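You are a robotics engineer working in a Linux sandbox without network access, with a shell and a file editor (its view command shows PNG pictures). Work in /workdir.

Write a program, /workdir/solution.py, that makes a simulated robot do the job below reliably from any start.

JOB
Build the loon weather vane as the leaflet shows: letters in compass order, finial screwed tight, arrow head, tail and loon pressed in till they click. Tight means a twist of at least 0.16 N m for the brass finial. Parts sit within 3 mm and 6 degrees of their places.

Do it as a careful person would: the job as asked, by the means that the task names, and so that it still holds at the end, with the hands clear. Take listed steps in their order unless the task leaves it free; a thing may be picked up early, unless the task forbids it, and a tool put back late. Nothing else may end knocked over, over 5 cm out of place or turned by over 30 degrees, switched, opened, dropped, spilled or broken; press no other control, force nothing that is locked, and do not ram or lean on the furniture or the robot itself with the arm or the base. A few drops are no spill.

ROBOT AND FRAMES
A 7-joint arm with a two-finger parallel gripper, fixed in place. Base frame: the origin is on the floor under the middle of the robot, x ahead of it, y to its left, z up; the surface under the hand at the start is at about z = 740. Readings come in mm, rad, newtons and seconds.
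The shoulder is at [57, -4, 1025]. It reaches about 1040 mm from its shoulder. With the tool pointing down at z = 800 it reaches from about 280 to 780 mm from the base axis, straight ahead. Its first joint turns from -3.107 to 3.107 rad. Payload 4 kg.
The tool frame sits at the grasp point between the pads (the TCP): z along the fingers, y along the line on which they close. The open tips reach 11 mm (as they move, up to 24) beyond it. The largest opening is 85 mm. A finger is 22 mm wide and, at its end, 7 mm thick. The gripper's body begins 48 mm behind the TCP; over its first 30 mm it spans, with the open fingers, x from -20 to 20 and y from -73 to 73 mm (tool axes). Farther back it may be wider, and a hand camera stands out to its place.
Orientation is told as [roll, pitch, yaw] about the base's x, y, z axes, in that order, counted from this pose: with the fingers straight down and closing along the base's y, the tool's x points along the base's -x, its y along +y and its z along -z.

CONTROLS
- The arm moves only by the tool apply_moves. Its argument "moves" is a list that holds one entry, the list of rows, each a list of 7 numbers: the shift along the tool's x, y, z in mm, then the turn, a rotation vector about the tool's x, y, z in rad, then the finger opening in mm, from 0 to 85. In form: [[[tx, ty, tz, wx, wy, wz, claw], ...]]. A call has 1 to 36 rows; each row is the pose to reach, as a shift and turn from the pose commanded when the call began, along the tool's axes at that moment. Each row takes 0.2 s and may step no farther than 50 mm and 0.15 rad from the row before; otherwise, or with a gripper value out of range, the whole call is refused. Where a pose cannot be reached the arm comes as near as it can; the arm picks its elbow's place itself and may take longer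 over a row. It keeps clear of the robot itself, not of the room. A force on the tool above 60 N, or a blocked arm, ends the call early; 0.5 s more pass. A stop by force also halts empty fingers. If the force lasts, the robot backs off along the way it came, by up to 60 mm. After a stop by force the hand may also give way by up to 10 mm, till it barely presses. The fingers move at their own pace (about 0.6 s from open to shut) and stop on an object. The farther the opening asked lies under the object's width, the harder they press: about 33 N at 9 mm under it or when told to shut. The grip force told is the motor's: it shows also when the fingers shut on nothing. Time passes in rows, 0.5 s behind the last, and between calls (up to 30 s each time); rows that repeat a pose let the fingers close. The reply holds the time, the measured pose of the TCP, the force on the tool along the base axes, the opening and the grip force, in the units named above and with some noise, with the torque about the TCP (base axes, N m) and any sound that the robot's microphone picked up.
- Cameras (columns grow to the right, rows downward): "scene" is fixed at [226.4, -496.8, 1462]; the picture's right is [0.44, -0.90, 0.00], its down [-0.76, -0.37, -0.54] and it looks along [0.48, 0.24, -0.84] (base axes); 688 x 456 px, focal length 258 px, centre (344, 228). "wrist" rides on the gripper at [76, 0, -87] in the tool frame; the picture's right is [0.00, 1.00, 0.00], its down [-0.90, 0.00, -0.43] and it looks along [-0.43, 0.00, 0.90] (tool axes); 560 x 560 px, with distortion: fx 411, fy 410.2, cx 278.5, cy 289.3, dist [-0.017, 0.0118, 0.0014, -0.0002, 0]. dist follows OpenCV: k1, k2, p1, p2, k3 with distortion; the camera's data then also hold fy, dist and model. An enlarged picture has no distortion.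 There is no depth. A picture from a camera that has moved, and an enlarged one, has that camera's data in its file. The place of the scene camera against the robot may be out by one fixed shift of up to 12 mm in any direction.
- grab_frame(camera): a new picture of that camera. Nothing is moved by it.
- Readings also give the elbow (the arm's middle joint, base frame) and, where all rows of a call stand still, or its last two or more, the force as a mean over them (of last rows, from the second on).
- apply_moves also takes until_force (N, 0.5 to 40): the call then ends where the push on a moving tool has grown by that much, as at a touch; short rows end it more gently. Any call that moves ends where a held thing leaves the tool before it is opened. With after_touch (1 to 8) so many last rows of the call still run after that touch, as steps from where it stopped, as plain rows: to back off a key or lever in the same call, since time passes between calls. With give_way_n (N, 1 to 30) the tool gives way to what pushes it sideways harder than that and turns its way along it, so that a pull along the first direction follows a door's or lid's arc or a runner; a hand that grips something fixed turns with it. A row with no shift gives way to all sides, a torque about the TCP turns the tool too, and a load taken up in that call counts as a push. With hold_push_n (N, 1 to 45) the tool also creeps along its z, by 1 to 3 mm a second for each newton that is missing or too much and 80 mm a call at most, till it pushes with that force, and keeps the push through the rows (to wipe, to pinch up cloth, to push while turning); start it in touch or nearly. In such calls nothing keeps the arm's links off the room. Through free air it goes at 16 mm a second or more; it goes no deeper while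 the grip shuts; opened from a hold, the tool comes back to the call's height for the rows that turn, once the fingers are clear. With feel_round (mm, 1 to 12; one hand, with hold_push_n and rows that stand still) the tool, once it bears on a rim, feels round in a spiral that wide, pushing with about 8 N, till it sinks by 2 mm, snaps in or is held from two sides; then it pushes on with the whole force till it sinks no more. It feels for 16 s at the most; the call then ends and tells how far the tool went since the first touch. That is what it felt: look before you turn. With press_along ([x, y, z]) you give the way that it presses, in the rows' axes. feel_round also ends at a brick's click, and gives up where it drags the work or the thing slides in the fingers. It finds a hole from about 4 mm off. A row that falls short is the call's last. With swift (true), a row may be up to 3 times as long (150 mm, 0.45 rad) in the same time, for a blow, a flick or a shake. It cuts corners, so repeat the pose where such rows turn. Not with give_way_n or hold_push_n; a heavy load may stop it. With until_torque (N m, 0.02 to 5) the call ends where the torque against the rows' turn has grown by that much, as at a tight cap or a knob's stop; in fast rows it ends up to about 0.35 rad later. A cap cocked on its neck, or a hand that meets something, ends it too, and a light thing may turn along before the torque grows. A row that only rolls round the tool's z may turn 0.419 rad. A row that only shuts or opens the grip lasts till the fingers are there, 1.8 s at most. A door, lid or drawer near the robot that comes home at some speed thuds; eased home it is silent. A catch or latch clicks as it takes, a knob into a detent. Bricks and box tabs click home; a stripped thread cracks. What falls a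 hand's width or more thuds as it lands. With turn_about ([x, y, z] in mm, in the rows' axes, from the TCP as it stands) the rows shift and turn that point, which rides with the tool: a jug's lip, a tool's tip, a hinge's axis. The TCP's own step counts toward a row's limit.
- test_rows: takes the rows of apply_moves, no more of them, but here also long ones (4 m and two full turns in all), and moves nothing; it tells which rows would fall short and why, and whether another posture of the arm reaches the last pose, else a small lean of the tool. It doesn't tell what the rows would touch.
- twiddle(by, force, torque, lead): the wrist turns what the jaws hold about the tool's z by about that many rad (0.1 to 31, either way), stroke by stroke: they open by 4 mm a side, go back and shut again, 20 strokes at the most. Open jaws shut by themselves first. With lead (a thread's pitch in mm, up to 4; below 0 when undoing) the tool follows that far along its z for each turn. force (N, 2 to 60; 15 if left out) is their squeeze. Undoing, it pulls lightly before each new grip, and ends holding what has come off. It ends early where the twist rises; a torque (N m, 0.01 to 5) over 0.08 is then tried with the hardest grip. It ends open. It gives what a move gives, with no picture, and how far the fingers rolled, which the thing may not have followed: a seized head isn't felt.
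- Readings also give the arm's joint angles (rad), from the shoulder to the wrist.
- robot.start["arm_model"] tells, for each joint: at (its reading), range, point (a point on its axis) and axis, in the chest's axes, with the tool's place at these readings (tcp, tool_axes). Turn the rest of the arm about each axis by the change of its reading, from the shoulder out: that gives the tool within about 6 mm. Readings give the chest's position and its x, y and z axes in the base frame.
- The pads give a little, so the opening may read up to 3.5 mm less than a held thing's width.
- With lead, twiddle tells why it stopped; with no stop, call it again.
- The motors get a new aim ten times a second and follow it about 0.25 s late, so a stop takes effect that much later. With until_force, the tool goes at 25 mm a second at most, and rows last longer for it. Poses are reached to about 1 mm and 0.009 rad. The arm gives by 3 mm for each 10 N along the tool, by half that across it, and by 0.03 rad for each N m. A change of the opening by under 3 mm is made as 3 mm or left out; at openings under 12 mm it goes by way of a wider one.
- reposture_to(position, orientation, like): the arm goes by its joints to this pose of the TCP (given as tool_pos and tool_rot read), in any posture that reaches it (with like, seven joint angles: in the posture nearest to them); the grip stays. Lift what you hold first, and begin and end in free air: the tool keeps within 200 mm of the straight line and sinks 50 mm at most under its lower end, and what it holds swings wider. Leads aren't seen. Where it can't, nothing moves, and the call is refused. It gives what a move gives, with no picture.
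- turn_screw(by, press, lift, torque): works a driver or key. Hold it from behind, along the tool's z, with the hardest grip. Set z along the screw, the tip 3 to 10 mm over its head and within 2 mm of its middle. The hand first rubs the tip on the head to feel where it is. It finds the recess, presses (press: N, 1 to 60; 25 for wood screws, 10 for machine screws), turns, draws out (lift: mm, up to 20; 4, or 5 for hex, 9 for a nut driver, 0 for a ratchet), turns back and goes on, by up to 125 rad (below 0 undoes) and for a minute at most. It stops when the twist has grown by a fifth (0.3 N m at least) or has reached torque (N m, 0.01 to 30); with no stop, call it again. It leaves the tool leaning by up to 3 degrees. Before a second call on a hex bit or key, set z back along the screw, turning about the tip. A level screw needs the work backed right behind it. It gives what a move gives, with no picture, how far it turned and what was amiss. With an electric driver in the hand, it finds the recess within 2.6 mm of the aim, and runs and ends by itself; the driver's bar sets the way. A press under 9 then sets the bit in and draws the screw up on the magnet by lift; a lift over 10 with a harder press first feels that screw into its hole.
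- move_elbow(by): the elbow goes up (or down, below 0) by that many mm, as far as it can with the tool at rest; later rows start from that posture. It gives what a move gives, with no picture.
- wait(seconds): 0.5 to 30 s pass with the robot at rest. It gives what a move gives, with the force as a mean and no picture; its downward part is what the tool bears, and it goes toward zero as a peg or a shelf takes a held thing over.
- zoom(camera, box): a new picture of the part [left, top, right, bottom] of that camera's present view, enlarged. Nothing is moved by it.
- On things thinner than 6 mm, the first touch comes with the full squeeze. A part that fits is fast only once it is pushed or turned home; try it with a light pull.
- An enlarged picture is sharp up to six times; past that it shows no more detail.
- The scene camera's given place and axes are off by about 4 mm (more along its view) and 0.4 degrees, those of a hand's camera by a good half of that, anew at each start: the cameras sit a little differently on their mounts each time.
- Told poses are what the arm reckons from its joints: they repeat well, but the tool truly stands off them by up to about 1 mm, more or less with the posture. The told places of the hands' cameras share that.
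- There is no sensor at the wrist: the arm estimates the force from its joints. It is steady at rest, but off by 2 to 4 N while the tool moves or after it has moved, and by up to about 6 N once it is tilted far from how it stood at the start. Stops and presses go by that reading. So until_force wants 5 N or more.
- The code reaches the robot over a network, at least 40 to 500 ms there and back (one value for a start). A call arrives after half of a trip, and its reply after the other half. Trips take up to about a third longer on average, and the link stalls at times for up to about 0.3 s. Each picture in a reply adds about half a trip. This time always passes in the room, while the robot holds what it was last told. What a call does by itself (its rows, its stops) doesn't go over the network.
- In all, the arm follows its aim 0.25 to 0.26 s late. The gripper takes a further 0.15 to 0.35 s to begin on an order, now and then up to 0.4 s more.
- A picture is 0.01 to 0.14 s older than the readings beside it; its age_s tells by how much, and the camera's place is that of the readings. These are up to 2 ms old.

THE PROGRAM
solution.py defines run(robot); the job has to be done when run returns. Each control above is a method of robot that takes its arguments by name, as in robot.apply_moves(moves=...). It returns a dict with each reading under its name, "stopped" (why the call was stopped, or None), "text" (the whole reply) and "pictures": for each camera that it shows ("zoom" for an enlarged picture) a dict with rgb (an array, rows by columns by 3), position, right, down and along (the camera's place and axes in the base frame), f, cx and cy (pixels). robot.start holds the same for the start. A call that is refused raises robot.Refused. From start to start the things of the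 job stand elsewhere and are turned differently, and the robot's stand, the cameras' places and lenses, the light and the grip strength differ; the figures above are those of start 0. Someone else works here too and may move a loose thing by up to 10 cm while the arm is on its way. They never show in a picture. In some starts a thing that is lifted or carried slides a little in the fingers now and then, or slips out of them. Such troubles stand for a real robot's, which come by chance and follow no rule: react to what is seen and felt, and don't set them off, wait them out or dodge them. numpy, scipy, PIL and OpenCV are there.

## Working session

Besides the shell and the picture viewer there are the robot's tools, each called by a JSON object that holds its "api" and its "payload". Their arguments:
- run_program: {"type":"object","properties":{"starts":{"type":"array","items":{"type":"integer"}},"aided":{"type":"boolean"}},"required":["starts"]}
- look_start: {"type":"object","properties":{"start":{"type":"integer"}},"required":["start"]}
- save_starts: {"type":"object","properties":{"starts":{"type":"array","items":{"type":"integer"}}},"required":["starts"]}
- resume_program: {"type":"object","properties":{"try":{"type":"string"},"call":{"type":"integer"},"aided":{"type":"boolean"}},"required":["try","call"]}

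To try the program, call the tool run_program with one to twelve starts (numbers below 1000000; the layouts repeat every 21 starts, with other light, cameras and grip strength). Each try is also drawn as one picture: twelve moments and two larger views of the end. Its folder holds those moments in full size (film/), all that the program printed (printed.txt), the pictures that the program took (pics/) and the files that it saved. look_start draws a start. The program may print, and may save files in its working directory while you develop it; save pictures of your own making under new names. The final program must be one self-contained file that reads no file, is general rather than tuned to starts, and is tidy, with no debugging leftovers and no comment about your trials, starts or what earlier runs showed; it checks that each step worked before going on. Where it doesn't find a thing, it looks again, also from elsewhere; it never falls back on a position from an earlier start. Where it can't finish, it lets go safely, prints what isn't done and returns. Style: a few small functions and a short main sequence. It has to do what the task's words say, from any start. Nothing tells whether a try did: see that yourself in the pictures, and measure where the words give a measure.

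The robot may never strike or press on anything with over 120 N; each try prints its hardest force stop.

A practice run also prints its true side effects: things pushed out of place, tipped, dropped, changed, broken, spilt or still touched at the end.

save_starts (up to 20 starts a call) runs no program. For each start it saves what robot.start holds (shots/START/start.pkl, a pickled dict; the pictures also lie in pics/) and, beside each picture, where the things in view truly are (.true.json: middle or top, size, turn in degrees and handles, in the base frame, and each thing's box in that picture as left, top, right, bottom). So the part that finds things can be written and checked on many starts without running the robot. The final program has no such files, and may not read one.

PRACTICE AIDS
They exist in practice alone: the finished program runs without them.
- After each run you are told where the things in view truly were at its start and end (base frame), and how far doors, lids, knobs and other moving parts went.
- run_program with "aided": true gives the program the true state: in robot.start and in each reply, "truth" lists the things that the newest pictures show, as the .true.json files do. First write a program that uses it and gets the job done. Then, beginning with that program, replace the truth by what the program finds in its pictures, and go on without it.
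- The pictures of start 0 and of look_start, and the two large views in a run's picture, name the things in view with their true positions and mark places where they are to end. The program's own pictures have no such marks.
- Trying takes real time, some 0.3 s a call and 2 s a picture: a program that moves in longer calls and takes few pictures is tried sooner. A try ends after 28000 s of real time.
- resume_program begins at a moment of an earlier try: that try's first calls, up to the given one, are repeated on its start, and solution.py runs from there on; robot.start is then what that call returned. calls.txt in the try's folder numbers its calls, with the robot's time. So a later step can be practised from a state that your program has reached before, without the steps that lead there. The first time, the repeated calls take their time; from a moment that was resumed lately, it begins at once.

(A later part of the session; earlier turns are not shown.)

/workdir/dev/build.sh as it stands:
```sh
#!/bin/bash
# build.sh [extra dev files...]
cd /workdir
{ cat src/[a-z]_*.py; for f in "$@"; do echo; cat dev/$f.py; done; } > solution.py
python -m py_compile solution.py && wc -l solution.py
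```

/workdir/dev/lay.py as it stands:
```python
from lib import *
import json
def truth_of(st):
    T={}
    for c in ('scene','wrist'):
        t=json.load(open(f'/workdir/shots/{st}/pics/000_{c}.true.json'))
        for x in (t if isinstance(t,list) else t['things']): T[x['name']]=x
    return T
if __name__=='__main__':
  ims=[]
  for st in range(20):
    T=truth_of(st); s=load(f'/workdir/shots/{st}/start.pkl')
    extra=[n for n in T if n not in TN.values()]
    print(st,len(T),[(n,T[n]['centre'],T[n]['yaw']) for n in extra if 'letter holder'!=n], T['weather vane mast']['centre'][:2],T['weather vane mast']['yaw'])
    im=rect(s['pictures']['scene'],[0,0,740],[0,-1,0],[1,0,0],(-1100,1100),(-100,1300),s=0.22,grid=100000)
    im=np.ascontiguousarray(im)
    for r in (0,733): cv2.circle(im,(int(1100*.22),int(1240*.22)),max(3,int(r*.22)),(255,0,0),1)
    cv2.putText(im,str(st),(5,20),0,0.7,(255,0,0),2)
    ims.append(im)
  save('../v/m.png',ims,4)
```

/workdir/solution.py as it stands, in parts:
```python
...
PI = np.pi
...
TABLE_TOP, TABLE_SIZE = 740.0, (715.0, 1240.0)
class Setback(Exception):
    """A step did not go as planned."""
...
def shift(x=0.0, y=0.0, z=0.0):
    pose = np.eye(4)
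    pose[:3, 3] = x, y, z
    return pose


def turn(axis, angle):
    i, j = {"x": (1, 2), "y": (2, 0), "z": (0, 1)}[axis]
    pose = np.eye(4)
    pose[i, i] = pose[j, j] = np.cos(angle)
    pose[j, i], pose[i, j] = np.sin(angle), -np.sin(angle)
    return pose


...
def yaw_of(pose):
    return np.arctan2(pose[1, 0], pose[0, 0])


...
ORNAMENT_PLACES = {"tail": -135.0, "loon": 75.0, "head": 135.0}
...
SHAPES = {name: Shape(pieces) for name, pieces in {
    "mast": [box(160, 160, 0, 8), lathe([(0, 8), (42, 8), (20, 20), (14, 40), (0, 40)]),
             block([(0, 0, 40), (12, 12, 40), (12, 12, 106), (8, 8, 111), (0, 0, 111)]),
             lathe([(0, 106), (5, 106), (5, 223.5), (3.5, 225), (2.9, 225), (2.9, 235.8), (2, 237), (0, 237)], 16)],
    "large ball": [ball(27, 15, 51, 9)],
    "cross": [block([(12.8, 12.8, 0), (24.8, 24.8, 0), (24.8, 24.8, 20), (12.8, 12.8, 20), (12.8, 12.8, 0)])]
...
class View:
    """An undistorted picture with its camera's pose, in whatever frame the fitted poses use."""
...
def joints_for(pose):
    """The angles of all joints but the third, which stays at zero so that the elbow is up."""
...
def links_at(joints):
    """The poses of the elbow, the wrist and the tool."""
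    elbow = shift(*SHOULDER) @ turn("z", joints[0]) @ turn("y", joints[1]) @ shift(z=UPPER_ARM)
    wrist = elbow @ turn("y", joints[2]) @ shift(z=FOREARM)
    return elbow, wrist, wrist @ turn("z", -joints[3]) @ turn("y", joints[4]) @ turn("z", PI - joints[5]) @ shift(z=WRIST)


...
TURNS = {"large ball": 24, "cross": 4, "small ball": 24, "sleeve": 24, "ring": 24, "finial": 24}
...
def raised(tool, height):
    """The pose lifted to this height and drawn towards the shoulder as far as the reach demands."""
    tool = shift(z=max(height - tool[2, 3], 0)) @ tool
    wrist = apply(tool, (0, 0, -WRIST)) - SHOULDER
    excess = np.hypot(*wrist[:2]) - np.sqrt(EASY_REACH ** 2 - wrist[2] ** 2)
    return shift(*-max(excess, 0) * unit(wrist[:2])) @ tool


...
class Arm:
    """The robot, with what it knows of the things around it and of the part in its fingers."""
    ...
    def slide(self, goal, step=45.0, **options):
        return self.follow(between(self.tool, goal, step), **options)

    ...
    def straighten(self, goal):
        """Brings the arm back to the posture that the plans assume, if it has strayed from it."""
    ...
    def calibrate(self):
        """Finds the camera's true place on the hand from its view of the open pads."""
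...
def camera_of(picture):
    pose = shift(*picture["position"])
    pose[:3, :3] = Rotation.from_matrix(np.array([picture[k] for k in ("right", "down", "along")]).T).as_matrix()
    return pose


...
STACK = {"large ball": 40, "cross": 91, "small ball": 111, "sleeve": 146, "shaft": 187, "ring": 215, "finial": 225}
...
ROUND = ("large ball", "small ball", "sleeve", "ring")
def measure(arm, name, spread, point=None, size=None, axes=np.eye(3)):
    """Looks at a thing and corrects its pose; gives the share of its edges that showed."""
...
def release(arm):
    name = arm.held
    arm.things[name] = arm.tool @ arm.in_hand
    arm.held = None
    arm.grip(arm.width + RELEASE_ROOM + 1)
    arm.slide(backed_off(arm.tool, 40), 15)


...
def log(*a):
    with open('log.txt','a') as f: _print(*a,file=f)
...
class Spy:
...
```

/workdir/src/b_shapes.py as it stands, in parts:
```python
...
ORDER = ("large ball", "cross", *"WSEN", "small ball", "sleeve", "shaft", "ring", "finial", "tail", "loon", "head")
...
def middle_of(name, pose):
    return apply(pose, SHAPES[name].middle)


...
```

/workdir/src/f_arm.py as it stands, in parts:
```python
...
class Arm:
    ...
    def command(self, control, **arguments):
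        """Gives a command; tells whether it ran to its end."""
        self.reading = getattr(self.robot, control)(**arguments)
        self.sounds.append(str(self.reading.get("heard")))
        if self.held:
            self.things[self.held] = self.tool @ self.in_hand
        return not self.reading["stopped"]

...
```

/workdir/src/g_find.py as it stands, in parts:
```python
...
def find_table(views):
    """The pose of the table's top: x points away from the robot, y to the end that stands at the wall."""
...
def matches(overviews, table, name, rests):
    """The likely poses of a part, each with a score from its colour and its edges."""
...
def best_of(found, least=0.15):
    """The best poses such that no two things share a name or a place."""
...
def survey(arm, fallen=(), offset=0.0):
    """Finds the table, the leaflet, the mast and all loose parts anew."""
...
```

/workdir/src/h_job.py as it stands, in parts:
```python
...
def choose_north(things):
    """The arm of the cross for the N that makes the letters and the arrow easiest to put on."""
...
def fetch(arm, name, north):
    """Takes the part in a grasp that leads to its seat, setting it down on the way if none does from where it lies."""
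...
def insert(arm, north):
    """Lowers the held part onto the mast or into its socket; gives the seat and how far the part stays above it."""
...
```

```bash
cd /workdir; cat src/f_arm.py src/g_find.py
```

```text
# ---------------------------------------------------------------- the robot

def camera_of(picture):
    pose = shift(*picture["position"])
    pose[:3, :3] = Rotation.from_matrix(np.array([picture[k] for k in ("right", "down", "along")]).T).as_matrix()
    return pose


class Arm:
    """The robot, with what it knows of the things around it and of the part in its fingers."""

    def __init__(self, robot):
        self.robot, self.reading, self.opening, self.sounds = robot, robot.start, WIDEST, []
        self.lens = robot.start["pictures"]["wrist"]
        self.mount = inverse(self.tool) @ camera_of(self.lens)
        self.things, self.built, self.held, self.in_hand = {}, [], None, None

    @property
    def tool(self):
        pose = shift(*self.reading["tool_pos"])
        pose[:3, :3] = Rotation.from_euler("xyz", self.reading["tool_rot"]).as_matrix()
        return pose @ turn("y", PI)

    @property
    def width(self):
        return self.reading["grip_width"]

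    def note(self, name, pose):
        """Takes in a thing's new pose; what is built on it moves along."""
        for part in self.built:
            if name in (HOSTS[part], "mast"):
                self.things[part] = pose @ inverse(self.things[name]) @ self.things[part]
        self.things[name] = pose

    def lay_out(self, names, poses):
        """Replaces what is known of these loose parts and of the stands under them."""
        for name in names:
            self.things.pop(name, None)
        for name, pose in poses.items():
            self.things[name] = pose
            if name in STANDS and pose[2, 2] > 0.9:
                self.things[f"{STANDS[name]}:{name}"] = pose

    def command(self, control, **arguments):
        """Gives a command; tells whether it ran to its end."""
        self.reading = getattr(self.robot, control)(**arguments)
        self.sounds.append(str(self.reading.get("heard")))
        if self.held:
            self.things[self.held] = self.tool @ self.in_hand
        return not self.reading["stopped"]

    def follow(self, tools, **options):
        """Moves through these poses; tells whether the last was reached without a stop."""
        tools = [step for a, b in zip([self.tool] + tools, tools) for step in between(a, b, 48, 0.145)]
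        for first in range(0, len(tools), 36):
            rows = [[*untwist(inverse(self.tool) @ tool), self.opening] for tool in tools[first:first + 36]]
            if not self.command("apply_moves", moves=[np.array(rows).tolist()], **options):
                return False
        return True

    def slide(self, goal, step=45.0, **options):
        return self.follow(between(self.tool, goal, step), **options)

    def settle(self, goal, tolerance=0.5):
        """Goes to a nearby pose and creeps up on what friction leaves of the way."""
        for share in (1, 0.7, 0.6, 0.5):
            error = untwist(inverse(self.tool) @ goal)
            if np.linalg.norm(error[:3]) < tolerance and np.linalg.norm(error[3:]) < 0.01:
                return
            self.slide(self.tool @ twist(share * error), 20)

    def bodies(self):
        hand = hand_at(round(self.width))
        return Bodies(hand.groups + [apply(self.in_hand, SHAPES[self.held].points)]) if self.held else hand

    def travel(self, goal):
        if not self.follow(find_route(Obstacles(self.things, self.held), self.bodies(), self.tool, goal)):
            raise Setback(f"stopped on the way: {self.reading['stopped']}")
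        self.straighten(goal)

    def straighten(self, goal):
        """Brings the arm back to the posture that the plans assume, if it has strayed from it."""
        joints = np.insert(joints_for(goal), 2, 0.0)
        if np.linalg.norm(self.reading["elbow"] - links_at(joints_for(goal))[0][:3, 3]) > 80:
            self.command("move_elbow", by=200)
        if (np.linalg.norm(self.tool[:3, 3] - goal[:3, 3]) > 5 or angle_between(self.tool, goal) > 0.05
                or np.abs(self.reading["joint angles"] - joints)[4:].max() > 1.5):
            angles = Rotation.from_matrix((goal @ turn("y", PI))[:3, :3]).as_euler("xyz")
            self.command("reposture_to", position=goal[:3, 3].tolist(), orientation=angles.tolist(), like=joints.tolist())

    def grip(self, opening):
        self.opening = min(opening, WIDEST)
        self.command("apply_moves", moves=[[[0, 0, 0, 0, 0, 0, self.opening]] * 2])

    def expected_view(self, tool):
        """The hand's camera with the tool at this pose, for planning what to look at."""
        return View(self.lens["rgb"], tool @ self.mount, self.lens["f"], (self.lens["cx"], self.lens["cy"]))

    def zoom(self, box):
        picture = self.robot.zoom(camera="wrist", box=box.tolist())["pictures"]["zoom"]
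        return View(picture["rgb"], self.tool @ self.mount, picture["f"], (picture["cx"] - 0.5, picture["cy"] - 0.5))

    def look(self, point, size, name=None):
        """An enlarged picture of size mm around a point, which knows what may hide the thing of this name."""
        whole = self.expected_view(self.tool)
        side = len(whole.rgb)
        half = np.clip(whole.scale(point) * size / 2, side / 12, side / 2)
        middle = np.clip(whole.project(point), half, side - half)
        view = self.zoom(np.clip(np.r_[middle - half, middle + half], 0, side))
        if name:
            view.screens = np.concatenate([self.screens(name), self.hand_screens(self.tool, name != self.held)])
        return view

    def screens(self, without):
        """The triangles of all things but one, and but the one in the hand."""
        others = {name: pose for name, pose in self.things.items() if name != self.held}
        return np.concatenate([np.empty((0, 3, 3))] + [apply(pose, shape.triangles) for shape, pose in solids(others, without)])

    def hand_screens(self, tool, with_part=True):
        part = [apply(self.in_hand, SHAPES[self.held].triangles)] if self.held and with_part else []
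        return apply(tool, np.concatenate([fingers_at(round(self.width)).triangles] + part))

    def calibrate(self):
        """Finds the camera's true place on the hand from its view of the open pads."""
        tool, pads = self.tool, finger_pads(self.width)
        views = [self.look(apply(tool, (3, y, -3)), 55) for y in (-45, 45)]
        pose, share = fit(pads, tool, views, (5, 5, 5, 0, 0, 0), tool)
        for _ in range(2):
            pose, share = fine_fit(pads, pose, views, np.array([3, 3, 3, 0.01, 0.01, 0.01]), tool)
        if share > 0.7:
            self.mount = inverse(pose) @ tool @ self.mount
        return share > 0.7


# ---------------------------------------------------------------- finding things

def table_colours(view):
    """Where the picture shows the table's light wood and where the blue strips on its ends."""
    hue, saturation, value = cv2.split(cv2.cvtColor(cv2.blur(view.rgb, (3, 3)) / np.float32(255), cv2.COLOR_RGB2HSV))
    wood = (hue > 28) & (hue < 60) & (saturation > 0.18)
    wood &= value > 0.55 * np.percentile(value * wood, 98)
    return np.dstack([wood, (hue > 190) & (hue < 235) & (saturation > 0.18)]).astype(np.float32)


def find_table(views):
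    """The pose of the table's top: x points away from the robot, y to the end that stands at the wall."""
    cell, half = 10, np.array(TABLE_SIZE) / 2
    x, y = np.abs(grid_on(np.eye(4), *(half // cell * cell + 50), cell)[..., :2]).transpose(2, 0, 1)
    top = (x < half[0]) & (y < half[1])
    strips = top & (y > half[1] - 44)
    pattern = np.dstack([np.where(top & ~strips, 1, -2), np.where(strips, 5, -1)]).astype(np.float32)
    ground = grid_on(shift(z=TABLE_TOP), 1500, 1500, cell)
    seen = sum(view.shows(ground)[..., None] * (sample(table_colours(view), view.project(ground)) - np.float32([0.3, 0.1]))
               for view in views)
    trials = []
    for yaw in np.radians(np.arange(-60, 61, 1.0)):
        grid = grid_on(turn("z", yaw) @ shift(700, 0, TABLE_TOP), 700, 1200, cell)
        scores = cv2.matchTemplate(sample(seen, (grid[..., 1::-1] + 1500) / cell), pattern, cv2.TM_CCORR)
        middle = np.unravel_index(scores.argmax(), scores.shape) + np.array(x.shape) // 2
        trials.append((scores.max(), shift(*grid[tuple(middle)]) @ turn("z", yaw)))
    return max(trials, key=lambda trial: trial[0])[1]


def ramp(values, zero, one):
    return np.clip((values - zero) / (one - zero), 0, 1)


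def cover(groups, size):
    """A mask of the convex hulls of these groups of pixels."""
    mask = np.zeros(size, np.uint8)
    for group in filter(len, groups):
        corners = np.clip(group.reshape(-1, 2) * 16, -1e7, 1e7).astype(np.int32)
        cv2.fillConvexPoly(mask, cv2.convexHull(corners), 1, shift=4)
    return mask


class Overview:
    """The table's part of a view, sorted into materials by how its colours differ from the wood's."""

    def __init__(self, view, table):
        self.view, self.size = view, view.rgb.shape[:2]
        self.open, between_strips = self.area(table, 4), self.area(table, 70)
        self.blank(view.screens)
        tone = np.log(cv2.GaussianBlur(view.rgb.astype(np.float32), (0, 0), 1) + 8)
        tone = np.dstack([tone[..., 0] - tone[..., 1], tone[..., 2] - tone[..., 1], tone[..., 1]])
        wood, strips = cv2.split(table_colours(view))
        self.wood = np.mean(wood * self.open)
        red, blue, light = cv2.split(tone - (np.median(tone[wood * self.open > 0], axis=0) if self.wood else 0))
        grey = ramp(blue, 0.08, 0.18) * ramp(red, 0.12, 0.04)
        grey *= np.maximum(between_strips, 1 - cv2.dilate(strips, np.ones((7, 7))))
        redness = ramp(red + 0.55 * blue, -0.03, 0.05)
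        self.materials = {"iron": grey * ramp(light, -0.2, -0.4), "white": grey * ramp(light, -0.45, -0.25),
                          "copper": ramp(red, 0.14, 0.28) * redness, "brass": ramp(blue, -0.2, -0.4) * (1 - redness)}

    def area(self, table, end_margin):
        spots = grid_on(table, TABLE_SIZE[0] / 2 - 4, TABLE_SIZE[1] / 2 - end_margin, 4)
        return cover([self.view.project(spots[self.view.shows(spots, -30)])], self.size).astype(np.float32)

    def blank(self, triangles):
        self.open[cv2.dilate(cover(self.view.project(triangles), self.size), np.ones((9, 9))) > 0] = 0

    def seen(self, material, points):
        """For each point, how much it looks like the material and whether it is in sight."""
        pixels = self.view.project(points)
        sight = sample(self.open, pixels) * self.view.shows(points, 0)
        return np.dstack([sample(self.materials[material], pixels) * sight, sight]).astype(np.float32)


MATERIALS = {"iron": ("mast", "cross", "shaft", "loon"), "copper": ("large ball", "small ball", "tail", "head"),
             "brass": ("finial", "sleeve", *"NESW"), "white": ("leaflet", "ring")}
MATERIAL_OF = {name: material for material, names in MATERIALS.items() for name in names}


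class Silhouette:
    """The pieces of a part that have its material, lying on the table in one of the ways it can."""

    def __init__(self, name, rest):
        pieces = [apply(rest, piece).reshape(-1, 3) for piece in SHAPES[name].pieces[:2 if name == "mast" else None]]
        corners = np.concatenate(pieces)
        self.middle = (corners.min(0) + corners.max(0)) / 2
        self.pieces, self.rest = [piece - self.middle for piece in pieces], shift(*-self.middle) @ rest
        self.radius = np.linalg.norm(corners - self.middle, axis=1).max()
        self.material, self.cell = MATERIAL_OF[name], max(1.0, self.radius / 50)
        self.half = int(1.3 * self.radius / self.cell) + 6
        self.period = 2 * PI / (TURNS.get(name, 1) if abs(rest[2, 2]) > 0.9 else 1)

    def mask(self, eye, yaw):
        """The shadow that it casts on the level of its middle when lit from eye, which is told from there."""
        pieces = [apply(turn("z", yaw), piece) for piece in self.pieces]
        flat = [eye + (piece - eye) * eye[2] / np.maximum(eye[2] - piece[:, 2:], 20) for piece in pieces]
        side = 2 * self.half + 1
        mask = cover([3 * (piece[:, 1::-1] / self.cell + self.half) + 1 for piece in flat], (3 * side, 3 * side))
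        return cv2.resize(mask.astype(np.float32), (side, side), interpolation=cv2.INTER_AREA)

    def spots(self, overviews, table):
        """The places where most of its material shows."""
        grid = grid_on(table @ shift(z=self.middle[2]), *np.array(TABLE_SIZE) / 2, 4)
        seen = sum(overview.seen(self.material, grid) for overview in overviews)
        likeness = seen[..., 0] / np.maximum(seen[..., 1], 1)
        blur = 0.1 * self.cell * np.sqrt(self.mask(np.array([0, 300, 600]), 0).sum())
        amount = cv2.GaussianBlur(likeness, (0, 0), blur) - cv2.GaussianBlur(likeness, (0, 0), 2.2 * blur)
        peaks = (amount == cv2.dilate(amount, np.ones((9, 9)))) & (amount > 0.005)
        return grid[peaks][np.argsort(-amount[peaks])[:12]]

    def match(self, overviews, spot):
        """Its overlap with its material in the pictures where that is largest near spot, and that pose."""
        steps = int(0.7 * self.radius / self.cell)
        grid = grid_on(shift(*spot), *[(self.half + steps) * self.cell] * 2, self.cell)
        sights = {}
        for overview in overviews:
            if overview.view.shows(grid[::8, ::8]).any():
                eye = tuple(overview.view.eye - spot)
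                sights[eye] = sights.get(eye, 0) + overview.seen(self.material, grid)
        best = 0.0, shift(*spot) @ self.rest
        for yaw in np.arange(0, self.period - 0.01, 0.27 if self.radius < 50 else 0.15 if self.radius < 120 else 0.08):
            common, total = np.zeros((2, 2 * steps + 1, 2 * steps + 1))
            for eye, seen in sights.items():
                mask = self.mask(np.array(eye), yaw)
                halo = cv2.dilate(mask, np.ones((11, 11))) - mask
                common += cv2.matchTemplate(seen[..., 0].copy(), mask, cv2.TM_CCORR)
                total += cv2.matchTemplate(seen, np.dstack([halo, mask]), cv2.TM_CCORR) + 0.05 * mask.sum()
            overlap = common / (total + 1)
            if overlap.max() > best[0]:
                offset = (np.array(np.unravel_index(overlap.argmax(), overlap.shape)) - steps) * self.cell
                best = overlap.max(), shift(*spot) @ shift(*offset) @ turn("z", yaw) @ self.rest
        return best


def matches(overviews, table, name, rests):
    """The likely poses of a part, each with a score from its colour and its edges."""
    shape, rough, found = SHAPES[name], [], []
    for rest in rests:
        silhouette = Silhouette(name, rest)
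        rough += [silhouette.match(overviews, spot) for spot in silhouette.spots(overviews, table)]
    rough.sort(key=lambda match: -match[0])
    for overlap, pose in [match for match in rough[:6] if match[0] > max(0.25, 0.65 * rough[0][0])]:
        views = [overview.view for overview in overviews if overview.view.shows(apply(pose, shape.points), 10).any()]
        for yaw in (0,) if name in TURNS and pose[2, 2] > 0.9 else (0, PI):
            turned = nudged(pose, shift(*apply(pose, shape.middle)), (0, 0, 0, 0, 0, yaw))
            reach = 30 if name == "leaflet" else 7
            turned, share = fit(shape, turned, views, (reach, reach, 0, 0, 0, 0.13 if shape.radius < 100 else 0.06))
            found.append((overlap * share, name, turned))
    return found


def lying(name, tilt):
    """The part tilted like this and resting on the table."""
    return shift(z=-apply(tilt, SHAPES[name].corners)[:, 2].min()) @ tilt


def rests(name, fallen):
    """The ways in which a thing is laid out, and those in which it may lie after a fall."""
    on_side = [lying(name, turn("x", way * PI / 2)) for way in (1, -1)]
    if name in STANDS:
        return [shift(z=-SHAPES[STANDS[name]].corners[:, 2].min())] + on_side * fallen
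    if name == "finial":
        return on_side[:1] + [np.eye(4)] * fallen
    return [np.eye(4)] + on_side[:{"ring": 0, "cross": 0, "shaft": 2}.get(name, 1)] * fallen


def best_of(found, least=0.15):
    """The best poses such that no two things share a name or a place."""
    poses = {}
    for score, name, pose in sorted(found, key=lambda match: -match[0]):
        apart = all(np.linalg.norm(middle_of(name, pose) - middle_of(*other)) > 24 for other in poses.items())
        if score > least and apart and name not in poses:
            poses[name] = pose
    return poses


def lookout(point):
    """A pose high up from which the hand's camera looks out at this point of the table."""
    reach = np.linalg.norm((point - SHOULDER)[:2])
    radius = np.clip(reach - 200, 380, 520)
    lean = CAMERA_TILT + np.arctan2(reach - radius + 15, 560)
    return shift(*SHOULDER[:2], TABLE_TOP + 450) @ turn("z", azimuth(point)) @ shift(radius) @ aimed(0, lean)


def scan_table(arm, offset):
    """Enlarged pictures of the whole table from four lookouts along it."""
    table, views = arm.things["table"], []
    places = [apply(table, (offset - 110, y + offset, 0)) for y in (-450, -150, 150, 450)]
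    for place in places if apply(inverse(table), arm.tool[:3, 3])[1] < 0 else places[::-1]:
        arm.travel(lookout(place))
        whole = arm.expected_view(arm.tool)
        pixels = whole.project(grid_on(table, *np.array(TABLE_SIZE) / 2 + 40, 20))
        for corner in itertools.product(range(3), repeat=2):
            tile = len(whole.rgb) / 3 * np.r_[corner, np.add(corner, 1)]
            if np.all((pixels > tile[:2]) & (pixels < tile[2:]), axis=-1).sum() > 20:
                views.append(arm.zoom(tile))
                views[-1].screens = arm.hand_screens(arm.tool)
    return views


def side_view(arm, name):
    """The easiest pose from which the camera has a clear, slanting view of a part."""
    pose, options = arm.things[name], []
    middle, points, screens = middle_of(name, pose), apply(pose, SHAPES[name].points[::7]), arm.screens(name)
    joints = joints_for(arm.tool)
    for heading, slant in itertools.product(np.arange(18) * PI / 9, (-0.95, -0.75, 0.6, 0.8)):
        tool = aimed(heading, CAMERA_TILT + slant)
        tool = shift(*middle - apply(tool @ arm.mount, (0, 0, 280))) @ tool
        view = arm.expected_view(tool)
        if leeway(tool) > 0:
            blocked = hidden(view, points, np.concatenate([screens, arm.hand_screens(tool)])).mean()
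            facing = abs(unit(view.eye - middle) @ pose[:3, 1]) if name not in TURNS else abs(np.sin(slant))
            options.append((tool, 4 * (blocked + 1 - facing) + 0.15 * np.abs(joints_for(tool) - joints).max(), [tool]))
    tool = Obstacles(arm.things, arm.held).easiest(options, arm.bodies())[1]
    if tool is None:
        raise Setback(f"found no view of the {name}")
    return tool


def read_letters(arm, names):
    """Tells the letters in their stand apart from the side, since from above they look alike."""
    found = []
    for place in sorted(names, key=lambda name: azimuth(arm.things[name][:3, 3])):
        pose = arm.things[place]
        arm.travel(side_view(arm, place))
        view = arm.look(middle_of(place, pose), 90, place)
        for name, yaw in itertools.product(names, (0, PI)):
            turned, share = fit(SHAPES[name], pose @ turn("z", yaw), [view], (6, 6, 0, 0, 0, 0.13))
            found.append((share, name, turned))
    poses = best_of(found, 0.45)
    if "W" in poses and poses["W"][:3, 0] @ arm.things["table"][:3, 1] > 0:
        poses["W"] = poses["W"] @ turn("z", PI)
    return poses


def survey(arm, fallen=(), offset=0.0):
    """Finds the table, the leaflet, the mast and all loose parts anew."""
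    views = scan_table(arm, offset)
    table = arm.things["table"] = find_table(views)
    overviews = [overview for overview in (Overview(view, table) for view in views) if overview.wood > 0.03]
    for name in ("leaflet", "mast"):
        for pose in best_of(matches(overviews, table, name, [np.eye(4)])).values():
            arm.note(name, min(turned_alike(name, pose), key=lambda pose: angle_between(pose, arm.things.get(name, pose))))
        for known, overview in itertools.product([name] + arm.built * (name == "mast"), overviews):
            if known in arm.things:
                overview.blank(apply(arm.things[known], SHAPES[known].triangles))
    loose = [name for name in ORDER if name not in arm.built and name != arm.held]
    poses = best_of([match for name in loose for match in matches(overviews, table, name, rests(name, name in fallen))])
    arm.lay_out(loose, poses)
    standing = [name for name in "NESW" if name in poses and poses[name][2, 2] > 0.9]
    arm.lay_out(standing, read_letters(arm, standing))
```

```bash
cd /workdir; cat src/h_job.py dev/debug.py dev/p1.py dev/x2.py 2>/dev/null
```

```text
# ---------------------------------------------------------------- the steps

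CLEAR = 0.55


def measure(arm, name, spread, frame=None, size=None):
    """Looks at a thing and corrects its pose if it shows clearly; tells whether it did."""
    shape, pose = SHAPES[name], arm.things[name]
    frame = shift(*middle_of(name, pose)) if frame is None else frame
    view = arm.look(middle_of(name, pose) if size is None else frame[:3, 3], size or 2 * shape.radius + 25, name)
    pose, share = fit(shape, pose, [view], spread, frame)
    if share > CLEAR:
        arm.note(name, pose)
    return share > CLEAR


def measure_held(arm):
    """Finds how the part lies between the pads now."""
    rolls = 0.1 if "ball" in arm.held else 0.003
    if not measure(arm, arm.held, (7, 0.3, 7, rolls, 0.65, rolls), arm.tool @ shift(z=12), 130 if arm.held in ("cross", "shaft") else None):
        raise Setback(f"can't see the {arm.held} in the fingers")
    arm.in_hand = inverse(arm.tool) @ arm.things[arm.held]


def aim_at(arm, name, pose, reach):
    """Measures a loose part; gives its pose as shifted and turned on the table."""
    if name in STANDS and pose[2, 2] > 0.9:
        seen = measure(arm, name, (reach, reach, 0.3, 0.02, 0.08, 0.1), arm.things[name])
    else:
        seen = measure(arm, name, (reach, reach, 0, 0, 0, 0 if name in ROUND and pose[2, 2] > 0.9 else 0.1))
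    if not seen:
        raise Setback(f"the {name} isn't where it was")
    found = arm.things[name]
    return shift(*found[:2, 3]) @ turn("z", untwist(found @ inverse(pose))[5]) @ shift(*-pose[:2, 3]) @ pose


def pick(arm, name, move):
    grasp, pose = move.grasp, move.pose
    arm.things[name] = pose
    arm.grip(grasp.width + FINGER_ROOM)
    arm.travel(backed_off(pose @ grasp.tool, STANDOFF))
    pose = aim_at(arm, name, pose, 10)
    arm.slide(backed_off(pose @ grasp.tool, 35))
    tool = aim_at(arm, name, pose, 2) @ grasp.tool
    arm.settle(backed_off(tool, 35), 1.5)
    if not arm.slide(tool, 5, until_force=10):
        arm.slide(backed_off(tool, STANDOFF), 15)
        raise Setback(f"touched something while reaching for the {name}")
    arm.settle(tool, 0.8)
    arm.grip(0)
    if abs(arm.width - grasp.width) > 4:
        arm.grip(grasp.width + FINGER_ROOM)
        arm.slide(backed_off(tool, STANDOFF), 15)
        raise Setback(f"missed the {name}")
    askew = untwist(inverse(arm.tool) @ arm.things[name] @ grasp.tool)
    arm.held, arm.in_hand = name, twist(askew * (1, 0, 1, 0, 1, 0)) @ inverse(grasp.tool)
    arm.slide(shift(z=35) @ arm.tool, 12)
    measure_held(arm)


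def release(arm):
    arm.held = None
    arm.grip(arm.width + RELEASE_ROOM + 1)
    arm.slide(backed_off(arm.tool, RETREAT), 15)


def hover_over(arm, seats, rise):
    """Carries the held part to rise above the seat that is easiest for the way it is held; gives that seat."""
    grasp = Grasp(inverse(arm.in_hand), round(arm.width), 0)
    seat = placing(Obstacles(arm.things, arm.held), seats, grasp, rise)[1]
    if seat is None:
        raise Setback(f"can't bring the {arm.held} to its place as it is held")
    arm.travel(shift(z=rise) @ seat @ grasp.tool)
    return seat


def measure_entry(arm, host, entry):
    """Finds the stud or socket under the held part from the two nearby poses that show it best."""
    shape, pose, hover = SHAPES[host], arm.things[host], arm.tool
    points = apply(pose, shape.points)
    points = points[np.argsort(np.linalg.norm(points - entry, axis=1))[:40]]
    obstacles, bodies, screens, views = Obstacles(arm.things, arm.held), arm.bodies(), arm.screens(host), []
    level = turn("z", yaw_of(hover @ turn("z", -PI / 2)) + PI / 2)
    for side in (-1, 1):
        options = []
        for step in itertools.product((-50, -25, 0, 25), (20 * side, 40 * side), (0, 20)):
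            tool = shift(*apply(level, step)) @ hover
            view = arm.expected_view(tool)
            unseen = hidden(view, points, np.concatenate([screens, arm.hand_screens(tool)])) | ~view.shows(points, 30)
            options.append((tool, 5 * unseen.mean() + (abs(step[0]) + step[2] - abs(step[1])) / 150, [tool]))
        peek = obstacles.easiest(options, bodies)[1]
        if peek is not None:
            arm.slide(peek, 25)
            views.append(arm.look(entry - (0, 0, 8), 70, host))
    arm.slide(hover, 25)
    spread = (8, 8, 1, 0, 0, 0) if host == "mast" else (8, 8, 6, 0.03, 0.03, 0.03)
    pose, share = fit(shape, pose, views, spread, shift(*entry))
    if share < CLEAR:
        raise Setback(f"the {host} isn't where it was")
    arm.note(host, pose)


def bring_down(arm, seat, depth, force):
    """Lowers the held part from just above its entry until it bears; gives how far it stays above the seat."""
    measure_held(arm)
    goal = seat @ inverse(arm.in_hand)
    arm.settle(shift(z=depth + 4) @ goal)
    arm.slide(shift(z=-3) @ goal, 3 if depth < 30 else 5, until_force=force)
    measure_held(arm)
    return arm.things[arm.held][2, 3] - seat[2, 3]


def set_down(arm, seats):
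    name = arm.held
    seat = hover_over(arm, seats, 25)
    bring_down(arm, seat, 2, 6)
    release(arm)
    arm.things[name] = seat


def seats_for(things, name, north):
    """The poses that the part may have on the vane; north is the direction of the cross's arm for the N."""
    if name in ORNAMENT_PLACES:
        return [things["shaft"] @ shift(ORNAMENT_PLACES[name], 0, SOCKET_TOP)]
    if name in STACK:
        seat = things["mast"] @ shift(z=STACK[name])
        if name == "shaft":
            return [shift(*seat[:3, 3]) @ turn("z", yaw_of(facing(things["cross"], north - PI / 2)))]
        return turned_alike(name, seat)
    bar = facing(things["cross"], north - "NESW".index(name) * PI / 2)
    return [bar @ shift(CROSS_REACH, 0, SOCKET_TOP) @ turn("z", PI if name in "SW" else 0)]


def facing(cross, direction):
    """The cross's pose with its x along the arm that is nearest to this direction."""
    return min(turned_alike("cross", cross), key=lambda pose: abs(wrap(yaw_of(pose) - direction)))


def depth_of(name):
    return MAST_TOP - STACK[name] if name in STACK else TAB_LENGTH


def direct_move(things, name, north):
    grasps = None
    if name == "finial":
        grasps = [Grasp(shift(z=21) @ aimed(0, lean) @ shift(z=17 - tip_at(27)), 27, 50 * lean)
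                  for lean in np.arange(9) * 0.015]
    rise = depth_of(name) + (5 if name == "finial" else 15)
    return choose_move(things, name, seats_for(things, name, north), rise, grasps)


def choose_north(things):
    """The arm of the cross for the N that makes the letters and the arrow easiest to put on."""
    def trouble(north):
        later = {**things, "cross": things["mast"] @ shift(z=STACK["cross"])}
        later["shaft"] = seats_for(later, "shaft", north)[0]
        moves = [direct_move(later, name, north) for name in STANDS]
        arrow = Bodies([np.concatenate([apply(seats_for(later, name, north)[0], SHAPES[name].points)
                                        for name in ORNAMENT_PLACES])])
        gap = arrow.distances(apply(things["leaflet"], SHAPES["leaflet"].points), 40.0).min()
        return sum(move.cost if move else 20 for move in moves) + (40 - gap) ** 2 / 100
    return min(yaw_of(things["mast"]) + np.arange(4) * PI / 2, key=trouble)


def fetch(arm, name, north):
    """Takes the part in a grasp that leads to its seat, setting it down on the way if none does from where it lies."""
    for _ in range(3):
        move = direct_move(arm.things, name, north)
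        if move:
            return pick(arm, name, move)
        move = choose_detour(arm.things, name, lambda things: direct_move(things, name, north))
        pick(arm, name, move)
        set_down(arm, move.seats)
    raise Setback(f"found no grasp for the {name}")


def insert(arm, north):
    """Lowers the held part onto the mast or into its socket; gives the seat and how far the part stays above it."""
    name = arm.held
    host, depth = HOSTS[name], depth_of(name)
    seat = hover_over(arm, seats_for(arm.things, name, north), depth + (5 if name == "finial" else 15))
    on_host = inverse(arm.things[host]) @ seat
    measure_entry(arm, host, apply(seat, (0, 0, depth if host == "mast" else 0)))
    seat = arm.things[host] @ on_host
    return seat, bring_down(arm, seat, depth, 8)


# ---- development only
import pickle as _pk, time as _tm
np.set_printoptions(precision=2,suppress=True,linewidth=190)
TN={'mast':'weather vane mast','large ball':'large copper ball','cross':'compass cross','N':'north letter','E':'east letter','S':'south letter','W':'west letter','small ball':'small copper ball','sleeve':'long brass sleeve','shaft':'arrow shaft','ring':'white bearing ring','finial':'brass finial','tail':'arrow tail','loon':'loon figure','head':'arrow head','leaflet':'leaflet'}
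_print=print
def log(*a):
    with open('log.txt','a') as f: _print(*a,file=f)
TRUTH={}; _N=[0]; SAVE_VIEWS=True
def true_pose(n):
    t=TRUTH[TN[n]]; R=turn('z',np.radians(t['yaw']))
    if t['tilt']>60: R=R@(turn('y',PI/2) if n=='finial' else turn('x',PI/2))
    elif n=='head': R=R@turn('y',np.radians(t['tilt']))
    return shift(*t['centre'])@R@shift(*-SHAPES[n].middle)
def _name(shape): return next((n for n,s in SHAPES.items() if s is shape),'other')
_fit=fit; QUIET=[False]
def fit(shape,pose,views,spread,frame=None):
    P,q=_fit(shape,pose,views,spread,frame)
    if QUIET[0] or not views: return P,q
    n=_name(shape); _N[0]+=1; F=shift(*apply(pose,shape.middle)) if frame is None else frame
    d=untwist(inverse(F)@P@inverse(pose)@F); t=TRUTH.get(TN.get(n))
    log(f'  fit{_N[0]:03d} {n} q={q:.2f} d={d[:3]} w={np.degrees(d[3:])} at={apply(P,shape.middle)} yaw={np.degrees(yaw_of(P)):.1f}', f"true={t['centre']} {t['yaw']} {t['tilt']}" if t else '')
    if SAVE_VIEWS:
        ims=[]
        for v in views[:2]:
            im=np.ascontiguousarray((255*(v.rgb/255.)**(1/1.3)).astype(np.uint8)); p,_=outline(shape,P,v,500)
            for u in v.project(apply(P,p)): cv2.circle(im,tuple(np.round(u*8).astype(int)),5,(0,255,0),-1,cv2.LINE_AA,3)
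            ims.append(im)
        tag=f"f{_N[0]:03d}_{n.replace(' ','')}"
        cv2.imwrite(tag+'.jpg',np.concatenate(ims,1)[...,::-1])
        _pk.dump(dict(name=n,pose=pose,result=P,spread=spread,frame=frame,truth=t,views=[(cv2.imencode('.png',v.rgb)[1],v.camera,v.focal,v.centre,v.screens.astype(np.float32)) for v in views]),open(tag+'.pkl','wb'))
    return P,q
_matches=matches
def matches(overviews,table,name,rests):
    QUIET[0]=True; r=_matches(overviews,table,name,rests); QUIET[0]=False
    log('  match',name,[(round(float(m[0]),2),middle_of(name,m[2]).round().tolist(),round(np.degrees(yaw_of(m[2])))) for m in sorted(r,key=lambda m:-m[0])[:3]])
    return r
class Spy:
    def __init__(s,robot):
        s._r=robot; s.start=robot.start; s.Refused=robot.Refused; s._n=0; s._note(robot.start)
    def _note(s,r):
        for t in r.get('truth') or []: TRUTH[t['name']]=t
    def __getattr__(s,k):
        f=getattr(s._r,k)
        def call(**kw):
            r=f(**kw); s._note(r); s._n+=1
            if 'tool_pos' in r:
                rows=kw.get('moves',[[]])[0]; opts={a:b for a,b in kw.items() if a not in('moves','like','position','orientation')}
                head=r['text'].split('clock')[0].strip()[:260].replace('\n',' ')
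                extra={a:b for a,b in r.items() if a not in ('stopped','text','clock','tool_pos','tool_rot','contact_force','ft_torque','grip_width','grasp_force','joint angles','elbow','truth','pictures','chest position','chest axes','mean force') and not a.startswith('joints allow')}
                log(f"#{s._n} t={r['clock']:.0f} {k[:7]} n={len(rows)} {opts or ''} p={np.array(r['tool_pos'])} F={np.array(r['contact_force'])} T={np.array(r['ft_torque'])} g={r['grip_width']}/{r['grasp_force']} q={np.array(r['joint angles'])}",r['stopped'] or '',head,extra or '')
            return r
        return call
def aided_things(arm,table,leaflet):
    for n in TN:
        if TN[n] in TRUTH:
            P=true_pose(n)
            if n not in('finial','head','tail','loon','N','E','S','W') and P[2,3]<745: P[2,3]=TABLE_TOP
            arm.things[n]=P
    for n in 'NESW':
        if n in arm.things and arm.things[n][2,3]<780: arm.things[n][2,3]=764; arm.things['letter stand:'+n]=arm.things[n].copy()
    for n in ORNAMENT_PLACES:
        if arm.things[n][2,3]<800:
            arm.things[n][2,3]=786; arm.things['ornament stand:'+n]=shift(*arm.things[n][:3,3])@turn('z',yaw_of(arm.things[n]))
    arm.things['table']=shift(table[0],table[1],TABLE_TOP)@turn('z',table[2])
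    arm.things['leaflet']=shift(leaflet[0],leaflet[1],TABLE_TOP)@turn('z',np.radians(leaflet[2]))
_pick=pick
def pick(arm,name,m):
    g=m.grasp.tool; log(f'PICK {name} cost={m.cost:.2f} at={g[:3,3]} w={m.grasp.width} lean={np.degrees(np.arcsin(g[2,0])):.0f} q={joints_for(m.pose@g)}')
    return _pick(arm,name,m)
from sv import *
import sys
exec(open('debug.py').read())
log=lambda *a:None
class A: pass
for st in map(int,sys.argv[1:]):
    TRUTH.clear(); TRUTH.update(truth_of(st)); t0=time.time()
    if st in STARTS: TRUTH.update(survey_of(st)[1])
    tb,lf=PLACES[st]; A.things={}; aided_things(A,tb,lf); th=A.things
    if 'finial' in th: th['finial']=shift(*TRUTH[TN['finial']]['centre'][:2],740)@turn('z',np.radians(TRUTH[TN['finial']]['yaw']))@shift(*-middle_of('finial',rests('finial',0)[0])[:2])@rests('finial',0)[0]
    north=choose_north(th); out=[f'{time.time()-t0:.0f}s']
    for n in ORDER:
        if n not in th: out.append(n+' ?'); continue
        for k in range(4):
            m=direct_move(th,n,north)
            if m: out.append(f'{n[:5]} {m.cost:.1f}/{np.degrees(np.arcsin(m.grasp.tool[2,0])):.0f}'+('e' if n in 'NESW' and m.grasp.width>9 else '')); break
            try: m=choose_detour(th,n,lambda t:direct_move(t,n,north))
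            except Setback: out.append(n+' FAIL'); break
            th[n]=placing(Obstacles(th,n),m.seats,m.grasp,25)[1]; out.append(f'[{n[:5]} {"up" if th[n][2,2]>.9 else "turn"} {m.cost:.1f}]')
        th[n]=seats_for(th,n,north)[0]
    print(st,' '.join(out),f'{time.time()-t0:.0f}s',flush=True)
def lookout(point):
    heading, reach = azimuth(point), np.linalg.norm((point - SHOULDER)[:2])
    radius = np.clip(reach - 260, 290, 480)
    lean = 0.446 + np.arctan2(reach - radius + 15, 1310 - point[2])
    return shift(*SHOULDER[:2], 1200) @ turn("z", heading) @ shift(radius) @ aimed(0, lean)
def run(robot):
    global SAVE_VIEWS
    SAVE_VIEWS=False
    arm=Arm(Spy(robot))
    log('cal',arm.calibrate(),untwist(arm.mount))
    V=[View(p['rgb'],camera_of(p),p['f'],(p['cx'],p['cy'])) for p in robot.start['pictures'].values()]
    table=find_table(V); out=[]
    arm.slide(raised(arm.tool,1150))
    ys=[-450,-150,150,450]
    if apply(inverse(table),arm.tool[:3,3])[1]>0: ys=ys[::-1]
    for y in ys:
        goal=lookout(apply(table,(-90,y,0)))
        if y==ys[0]: arm.straighten(links_at(joints_for(arm.tool))[2])
        arm.follow(sweep(arm.tool,goal)); arm.straighten(goal)
        tiles=[]
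        for i in range(3):
            for j in range(3):
                p=robot.zoom(camera='wrist',box=[j*560/3,i*560/3,(j+1)*560/3,(i+1)*560/3])['pictures']['zoom']
                tiles.append((cv2.imencode('.png',p['rgb'])[1],p['f'],p['cx'],p['cy']))
        out.append(dict(camera=arm.tool@arm.mount,tool=arm.tool,width=arm.width,tiles=tiles))
    _pk.dump(dict(views=out,truth=TRUTH,table=table,mount=arm.mount),open('survey.pkl','wb'))
```

```bash
cd /workdir; cat > src/i_main.py <<'EOF'
def screw_tight(arm):
    for _ in range(8):
        arm.command("twiddle", by=25, force=25, torque=0.24, lead=1.0)
        if "twist" in arm.reading["text"].split("clock")[0]:
            break
    arm.opening = arm.width


def press_home(arm, seat):
    arm.sounds.clear()
    for force in (12, 18, 25, 32):
        arm.slide(shift(z=-12) @ arm.tool, 1.5, until_force=force)
        if any("click" in sound for sound in arm.sounds):
            break
        arm.slide(shift(z=2) @ arm.tool)


def put_on(arm, name, north):
    if arm.held != name:
        fetch(arm, name, north)
    seat, gap = insert(arm, north)
    print(name, "gap", gap)
    if name == "finial":
        screw_tight(arm)
    elif name in ORNAMENT_PLACES:
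        press_home(arm, seat)
    elif gap > (2.5 if name in STACK else 4):
        raise Setback(f"the {name} doesn't go home")
    release(arm)
    arm.things[name] = seat
    arm.built.append(name)
    measure(arm, name, (2, 2, 3, 0.02, 0.02, 0 if name in ROUND else 0.13))


def get_ready(arm):
    arm.calibrate()
    views = [View(p["rgb"], camera_of(p), p["f"], (p["cx"], p["cy"])) for p in arm.robot.start["pictures"].values()]
    arm.things["table"] = find_table(views)
    arm.slide(raised(arm.tool, TABLE_TOP + 410))
    arm.straighten(links_at(joints_for(arm.tool))[2])
EOF
cat > dev/x3.py <<'EOF'
def save_state(arm,north,tag):
    _pk.dump(dict(things=arm.things,built=arm.built,held=arm.held,in_hand=arm.in_hand,mount=arm.mount,opening=arm.opening,north=north,lens=arm.lens),open(f'state_{arm.robot._n}_{tag.replace(" ","")}.pkl','wb'))
def run(robot):
    arm=Arm(Spy(robot))
    get_ready(arm)
    survey(arm)
    log({n:middle_of(n,p).round(1).tolist() for n,p in arm.things.items() if n in SHAPES})
    north=choose_north(arm.things)
    for name in ORDER:
        save_state(arm,north,name)
        log('=====',name)
        put_on(arm,name,north)
EOF
python - <<'EOF'
import re
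p='/workdir/src/g_find.py'; s=open(p).read()
s=s.replace("for yaw in (0,) if name in TURNS and pose[2, 2] > 0.9 else (0, PI):","for yaw in (0,) if name in (*TURNS, \"leaflet\") and pose[2, 2] > 0.9 else (0, PI):")
s=s.replace("""        self.period = 2 * PI / (TURNS.get(name, 1) if abs(rest[2, 2]) > 0.9 else 1)
""","""        period = 2 * PI / (TURNS.get(name, 1) if abs(rest[2, 2]) > 0.9 else 1)
        self.yaws = np.arange(0, period - 0.01, 0.27 if self.radius < 50 else 0.15)
        if name in ("shaft", "leaflet"):
            self.yaws = np.arange(0, period, 0.08) if name == "shaft" else np.arange(-5, 6) * 0.06
""")
s=s.replace("for yaw in np.arange(0, self.period - 0.01, 0.27 if self.radius < 50 else 0.15 if self.radius < 120 else 0.08):","for yaw in self.yaws:")
s=s.replace("""    for name in ("leaflet", "mast"):
        for pose in best_of(matches(overviews, table, name, [np.eye(4)])).values():""","""    for name, yaw in (("leaflet", yaw_of(table) - PI / 2), ("mast", 0)):
        for pose in best_of(matches(overviews, table, name, [turn("z", yaw)])).values():""")
open(p,'w').write(s)
EOF
python - <<'EOF'
import sys; sys.path.insert(0,'/workdir')
EOF
dev/build.sh debug x3; python -c "
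import solution as s
print({n:round(v.radius) for n,v in s.SHAPES.items()})"; ls runs; cat dev/sv.py dev/lib.py
```

```text
1426 solution.py
{'mast': 164, 'large ball': 30, 'cross': 109, 'N': 35, 'E': 35, 'S': 35, 'W': 38, 'small ball': 21, 'sleeve': 23, 'shaft': 146, 'ring': 12, 'finial': 25, 'tail': 46, 'loon': 53, 'head': 38, 'leaflet': 267, 'letter stand': 43, 'ornament stand': 59}
002_start1
003_start2
004_start2
005_start2
006_start0
007_start2
008_start2
009_start0
009_start11
009_start13
009_start2
010_start2
011_start2
012_start0
013_start1
013_start10
013_start11
013_start12
013_start2
013_start3
013_start4
013_start5
013_start6
013_start7
013_start8
013_start9
014_start13
014_start14
014_start15
014_start16
014_start17
014_start18
014_start19
from lay import *
def mosaic(v,k):
    T=[View(cv2.imdecode(t[0],1),np.eye(4),t[1],(t[2]-.5,t[3]-.5)) for t in v['tiles']]; n=int(len(T)**.5)
    # equalise exposure from the seams
    A=[np.r_[np.ones(n*n)]*.1]; b=[np.zeros(3)]
    L=[np.log(t.rgb.astype(np.float32)+1) for t in T]
    for i in range(n):
        for j in range(n):
            a=i*n+j
            if j+1<n: r=np.zeros(n*n); r[a]=1; r[a+1]=-1; A.append(r); b.append(np.median(L[a+1][:,0]-L[a][:,-1],0))
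            if i+1<n: r=np.zeros(n*n); r[a]=1; r[a+n]=-1; A.append(r); b.append(np.median(L[a+n][0]-L[a][-1],0))
    g=np.exp(np.linalg.lstsq(np.array(A),np.array(b),rcond=None)[0])
    f=T[4].focal; c=T[4].centre+560; N=560*n
    u=np.stack(np.meshgrid(np.arange(N),np.arange(N)),-1); ray=(u-c)/f
    im=np.zeros((N,N,3),np.float32); best=np.full((N,N),-1e9)
    for t,gg in zip(T,g):
        px=t.centre+t.focal*ray; m=np.minimum(px,559-px).min(-1); ok=m>best
        im[ok]=(sample(t.rgb,px)*gg)[ok]; best=np.maximum(best,m)
    return np.clip(im,0,255).astype(np.uint8),f,c
def survey_of(st,k=1):
    f=sorted(glob.glob(f'/workdir/runs/*_start{st}/survey.pkl'))[-1]; cache=f[:-4]+'_m.pk'
    if not os.path.exists(cache):
        d=pickle.load(open(f,'rb'))
        for v in d['views']: v['m']=mosaic(v,3); del v['tiles']
        pickle.dump(d,open(cache,'wb'))
    d=pickle.load(open(cache,'rb')); V=[]
    for v in d['views']:
        im,f_,c=v['m']; s=k/3
        if s!=1: im=cv2.resize(im,None,fx=s,fy=s,interpolation=cv2.INTER_AREA)
        w=View(im,v['camera'],f_*s,(c+.5)*s-.5); w.screens=apply(v['tool'],fingers_at(85).triangles); w.hand=[apply(v['tool'],g) for g in fingers_at(85).groups]; V.append(w)
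    T=truth_of(st); T.update(d['truth'])
    return V,T,d
STARTS=sorted({int(f.split('start')[1].split('/')[0]) for f in glob.glob('/workdir/runs/*/survey.pkl')})
def tiles_of(st):
    f=sorted(glob.glob(f'/workdir/runs/*_start{st}/survey.pkl'))[-1]; d=pickle.load(open(f,'rb')); V=[]
    for v in d['views']:
        for t in v['tiles']:
            w=View(cv2.imdecode(t[0],1),v['camera'],t[1],(t[2]-.5,t[3]-.5)); w.screens=apply(v['tool'],fingers_at(85).triangles); V.append(w)
    T=truth_of(st); T.update(d['truth'])
    return V,T,d
import pickle,glob,os,time
for f in sorted(glob.glob('/workdir/src/[a-y]_*.py')): exec(compile(open(f).read(),f,'exec'))
from rect import load,save,rect
def cam_of(pic):
    c=np.eye(4); c[:3,:3]=Rotation.from_matrix(np.array([pic['right'],pic['down'],pic['along']]).T).as_matrix(); c[:3,3]=pic['position']; return c
def view_of(d,corr=np.eye(4)):
    pic=d['pic']; return View(pic['rgb'],cam_of(pic)@corr,pic['f'],(pic['cx']-0.5,pic['cy']-0.5))
TN={'mast':'weather vane mast','large ball':'large copper ball','cross':'compass cross','N':'north letter','E':'east letter','S':'south letter','W':'west letter','small ball':'small copper ball','sleeve':'long brass sleeve','shaft':'arrow shaft','ring':'white bearing ring','finial':'brass finial','tail':'arrow tail','loon':'loon figure','head':'arrow head'}
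def true_pose(truth,n,flip=1):
    t=truth[TN[n]]; R=turn('z',np.radians(t['yaw']))
    if t['tilt']>60: R=R@(turn('y',PI/2) if n=='finial' else turn('x',flip*PI/2))
    elif n=='head': R=R@turn('y',np.radians(t['tilt']))
    return shift(*t['centre'])@R@shift(*-SHAPES[n].middle)
def overlay(view,shape,pose,k=1,gain=1.2,img=None):
    im=(255*(view.rgb/255.)**(1/gain)).astype(np.uint8) if img is None else img
    if k!=1 and img is None: im=cv2.resize(im,None,fx=k,fy=k,interpolation=cv2.INTER_CUBIC)
    im=np.ascontiguousarray(im)
    p,_=outline(shape,pose,view,1200)
    for u in (view.project(apply(pose,p))+0.5)*k-0.5: cv2.circle(im,tuple(np.round(u*8).astype(int)),5,(0,255,0),-1,cv2.LINE_AA,3)
    return im
np.set_printoptions(precision=3,suppress=True,linewidth=170)
```

{"api": "run_program", "payload": {"starts": [2], "aided": true}}

```text
start 2: the program crashed; ended at 73 s after 51 calls; force stops 0; side effects: none; picture: runs/015_start2/film.png
truly, at the start (base frame, mm): weather vane mast middle [492.0, 305.0, 858.0], turned 98.0 degrees; large copper ball middle [326.0, 175.0, 765.0], turned 170.0 degrees; compass cross middle [604.0, 656.0, 750.0], turned 32.0 degrees; north letter middle [335.0, 475.0, 780.0], turned -90.0 degrees; east letter middle [335.0, 615.0, 780.0], turned -90.0 degrees; south letter middle [335.0, 405.0, 780.0], turned -90.0 degrees; west letter middle [335.0, 545.0, 781.0], turned -90.0 degrees; small copper ball middle [279.0, 19.0, 758.0], turned 119.0 degrees; long brass sleeve middle [335.0, -12.0, 761.0], turned -80.0 degrees; arrow shaft middle [590.0, 5.0, 754.0], turned 68.0 degrees; white bearing ring middle [358.0, 107.0, 744.0], turned -171.0 degrees; brass finial middle [271.0, 411.0, 754.0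], turned 60.0 degrees; arrow head middle [468.0, -66.0, 777.0], turned -82.0 degrees; loon figure middle [452.0, 45.0, 804.0], turned -82.0 degrees; arrow tail middle [436.0, 158.0, 776.0], turned -82.0 degrees; letter holder middle [335.0, 510.0, 752.0], turned -90.0 degrees
truly, at the end (base frame, mm): weather vane mast middle [492.0, 305.0, 858.0], turned 98.0 degrees; large copper ball middle [326.0, 175.0, 765.0], turned 170.0 degrees; compass cross middle [604.0, 656.0, 750.0], turned 32.0 degrees; north letter middle [335.0, 475.0, 780.0], turned -90.0 degrees; east letter middle [335.0, 615.0, 780.0], turned -90.0 degrees; south letter middle [335.0, 405.0, 780.0], turned -90.0 degrees; west letter middle [335.0, 545.0, 781.0], turned -90.0 degrees; small copper ball middle [279.0, 19.0, 758.0], turned 119.0 degrees; long brass sleeve middle [335.0, -12.0, 761.0], turned -80.0 degrees; arrow shaft middle [590.0, 5.0, 754.0], turned 68.0 degrees; white bearing ring middle [358.0, 107.0, 744.0], turned -171.0 degrees; brass finial middle [271.0, 411.0, 754.0], turned 60.0 degrees; arrow head middle [468.0, -66.0, 777.0], turned -82.0 degrees; loon figure middle [452.0, 45.0, 804.0], turned -82.0 degrees; arrow tail middle [436.0, 158.0, 776.0], turned -82.0 degrees; letter holder middle [335.0, 510.0, 752.0], turned -90.0 degrees
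Traceback (most recent call last):
  File "solution.py", line 1422, in run
    north=choose_north(arm.things)
  File "solution.py", line 1278, in choose_north
    return min(yaw_of(things["mast"]) + np.arange(4) * PI / 2, key=trouble)
  File "solution.py", line 1273, in trouble
    moves = [direct_move(later, name, north) for name in STANDS]
             ~~~~~~~~~~~^^^^^^^^^^^^^^^^^^^^
  File "solution.py", line 1265, in direct_move
    return choose_move(things, name, seats_for(things, name, north), rise, grasps)
  File "solution.py", line 637, in choose_move
    obstacles, poses, best = Obstacles(things, name), turned_alike(name, things[name]), None
                                                                         ~~~~~~^^^^^^
KeyError: 'head'
```

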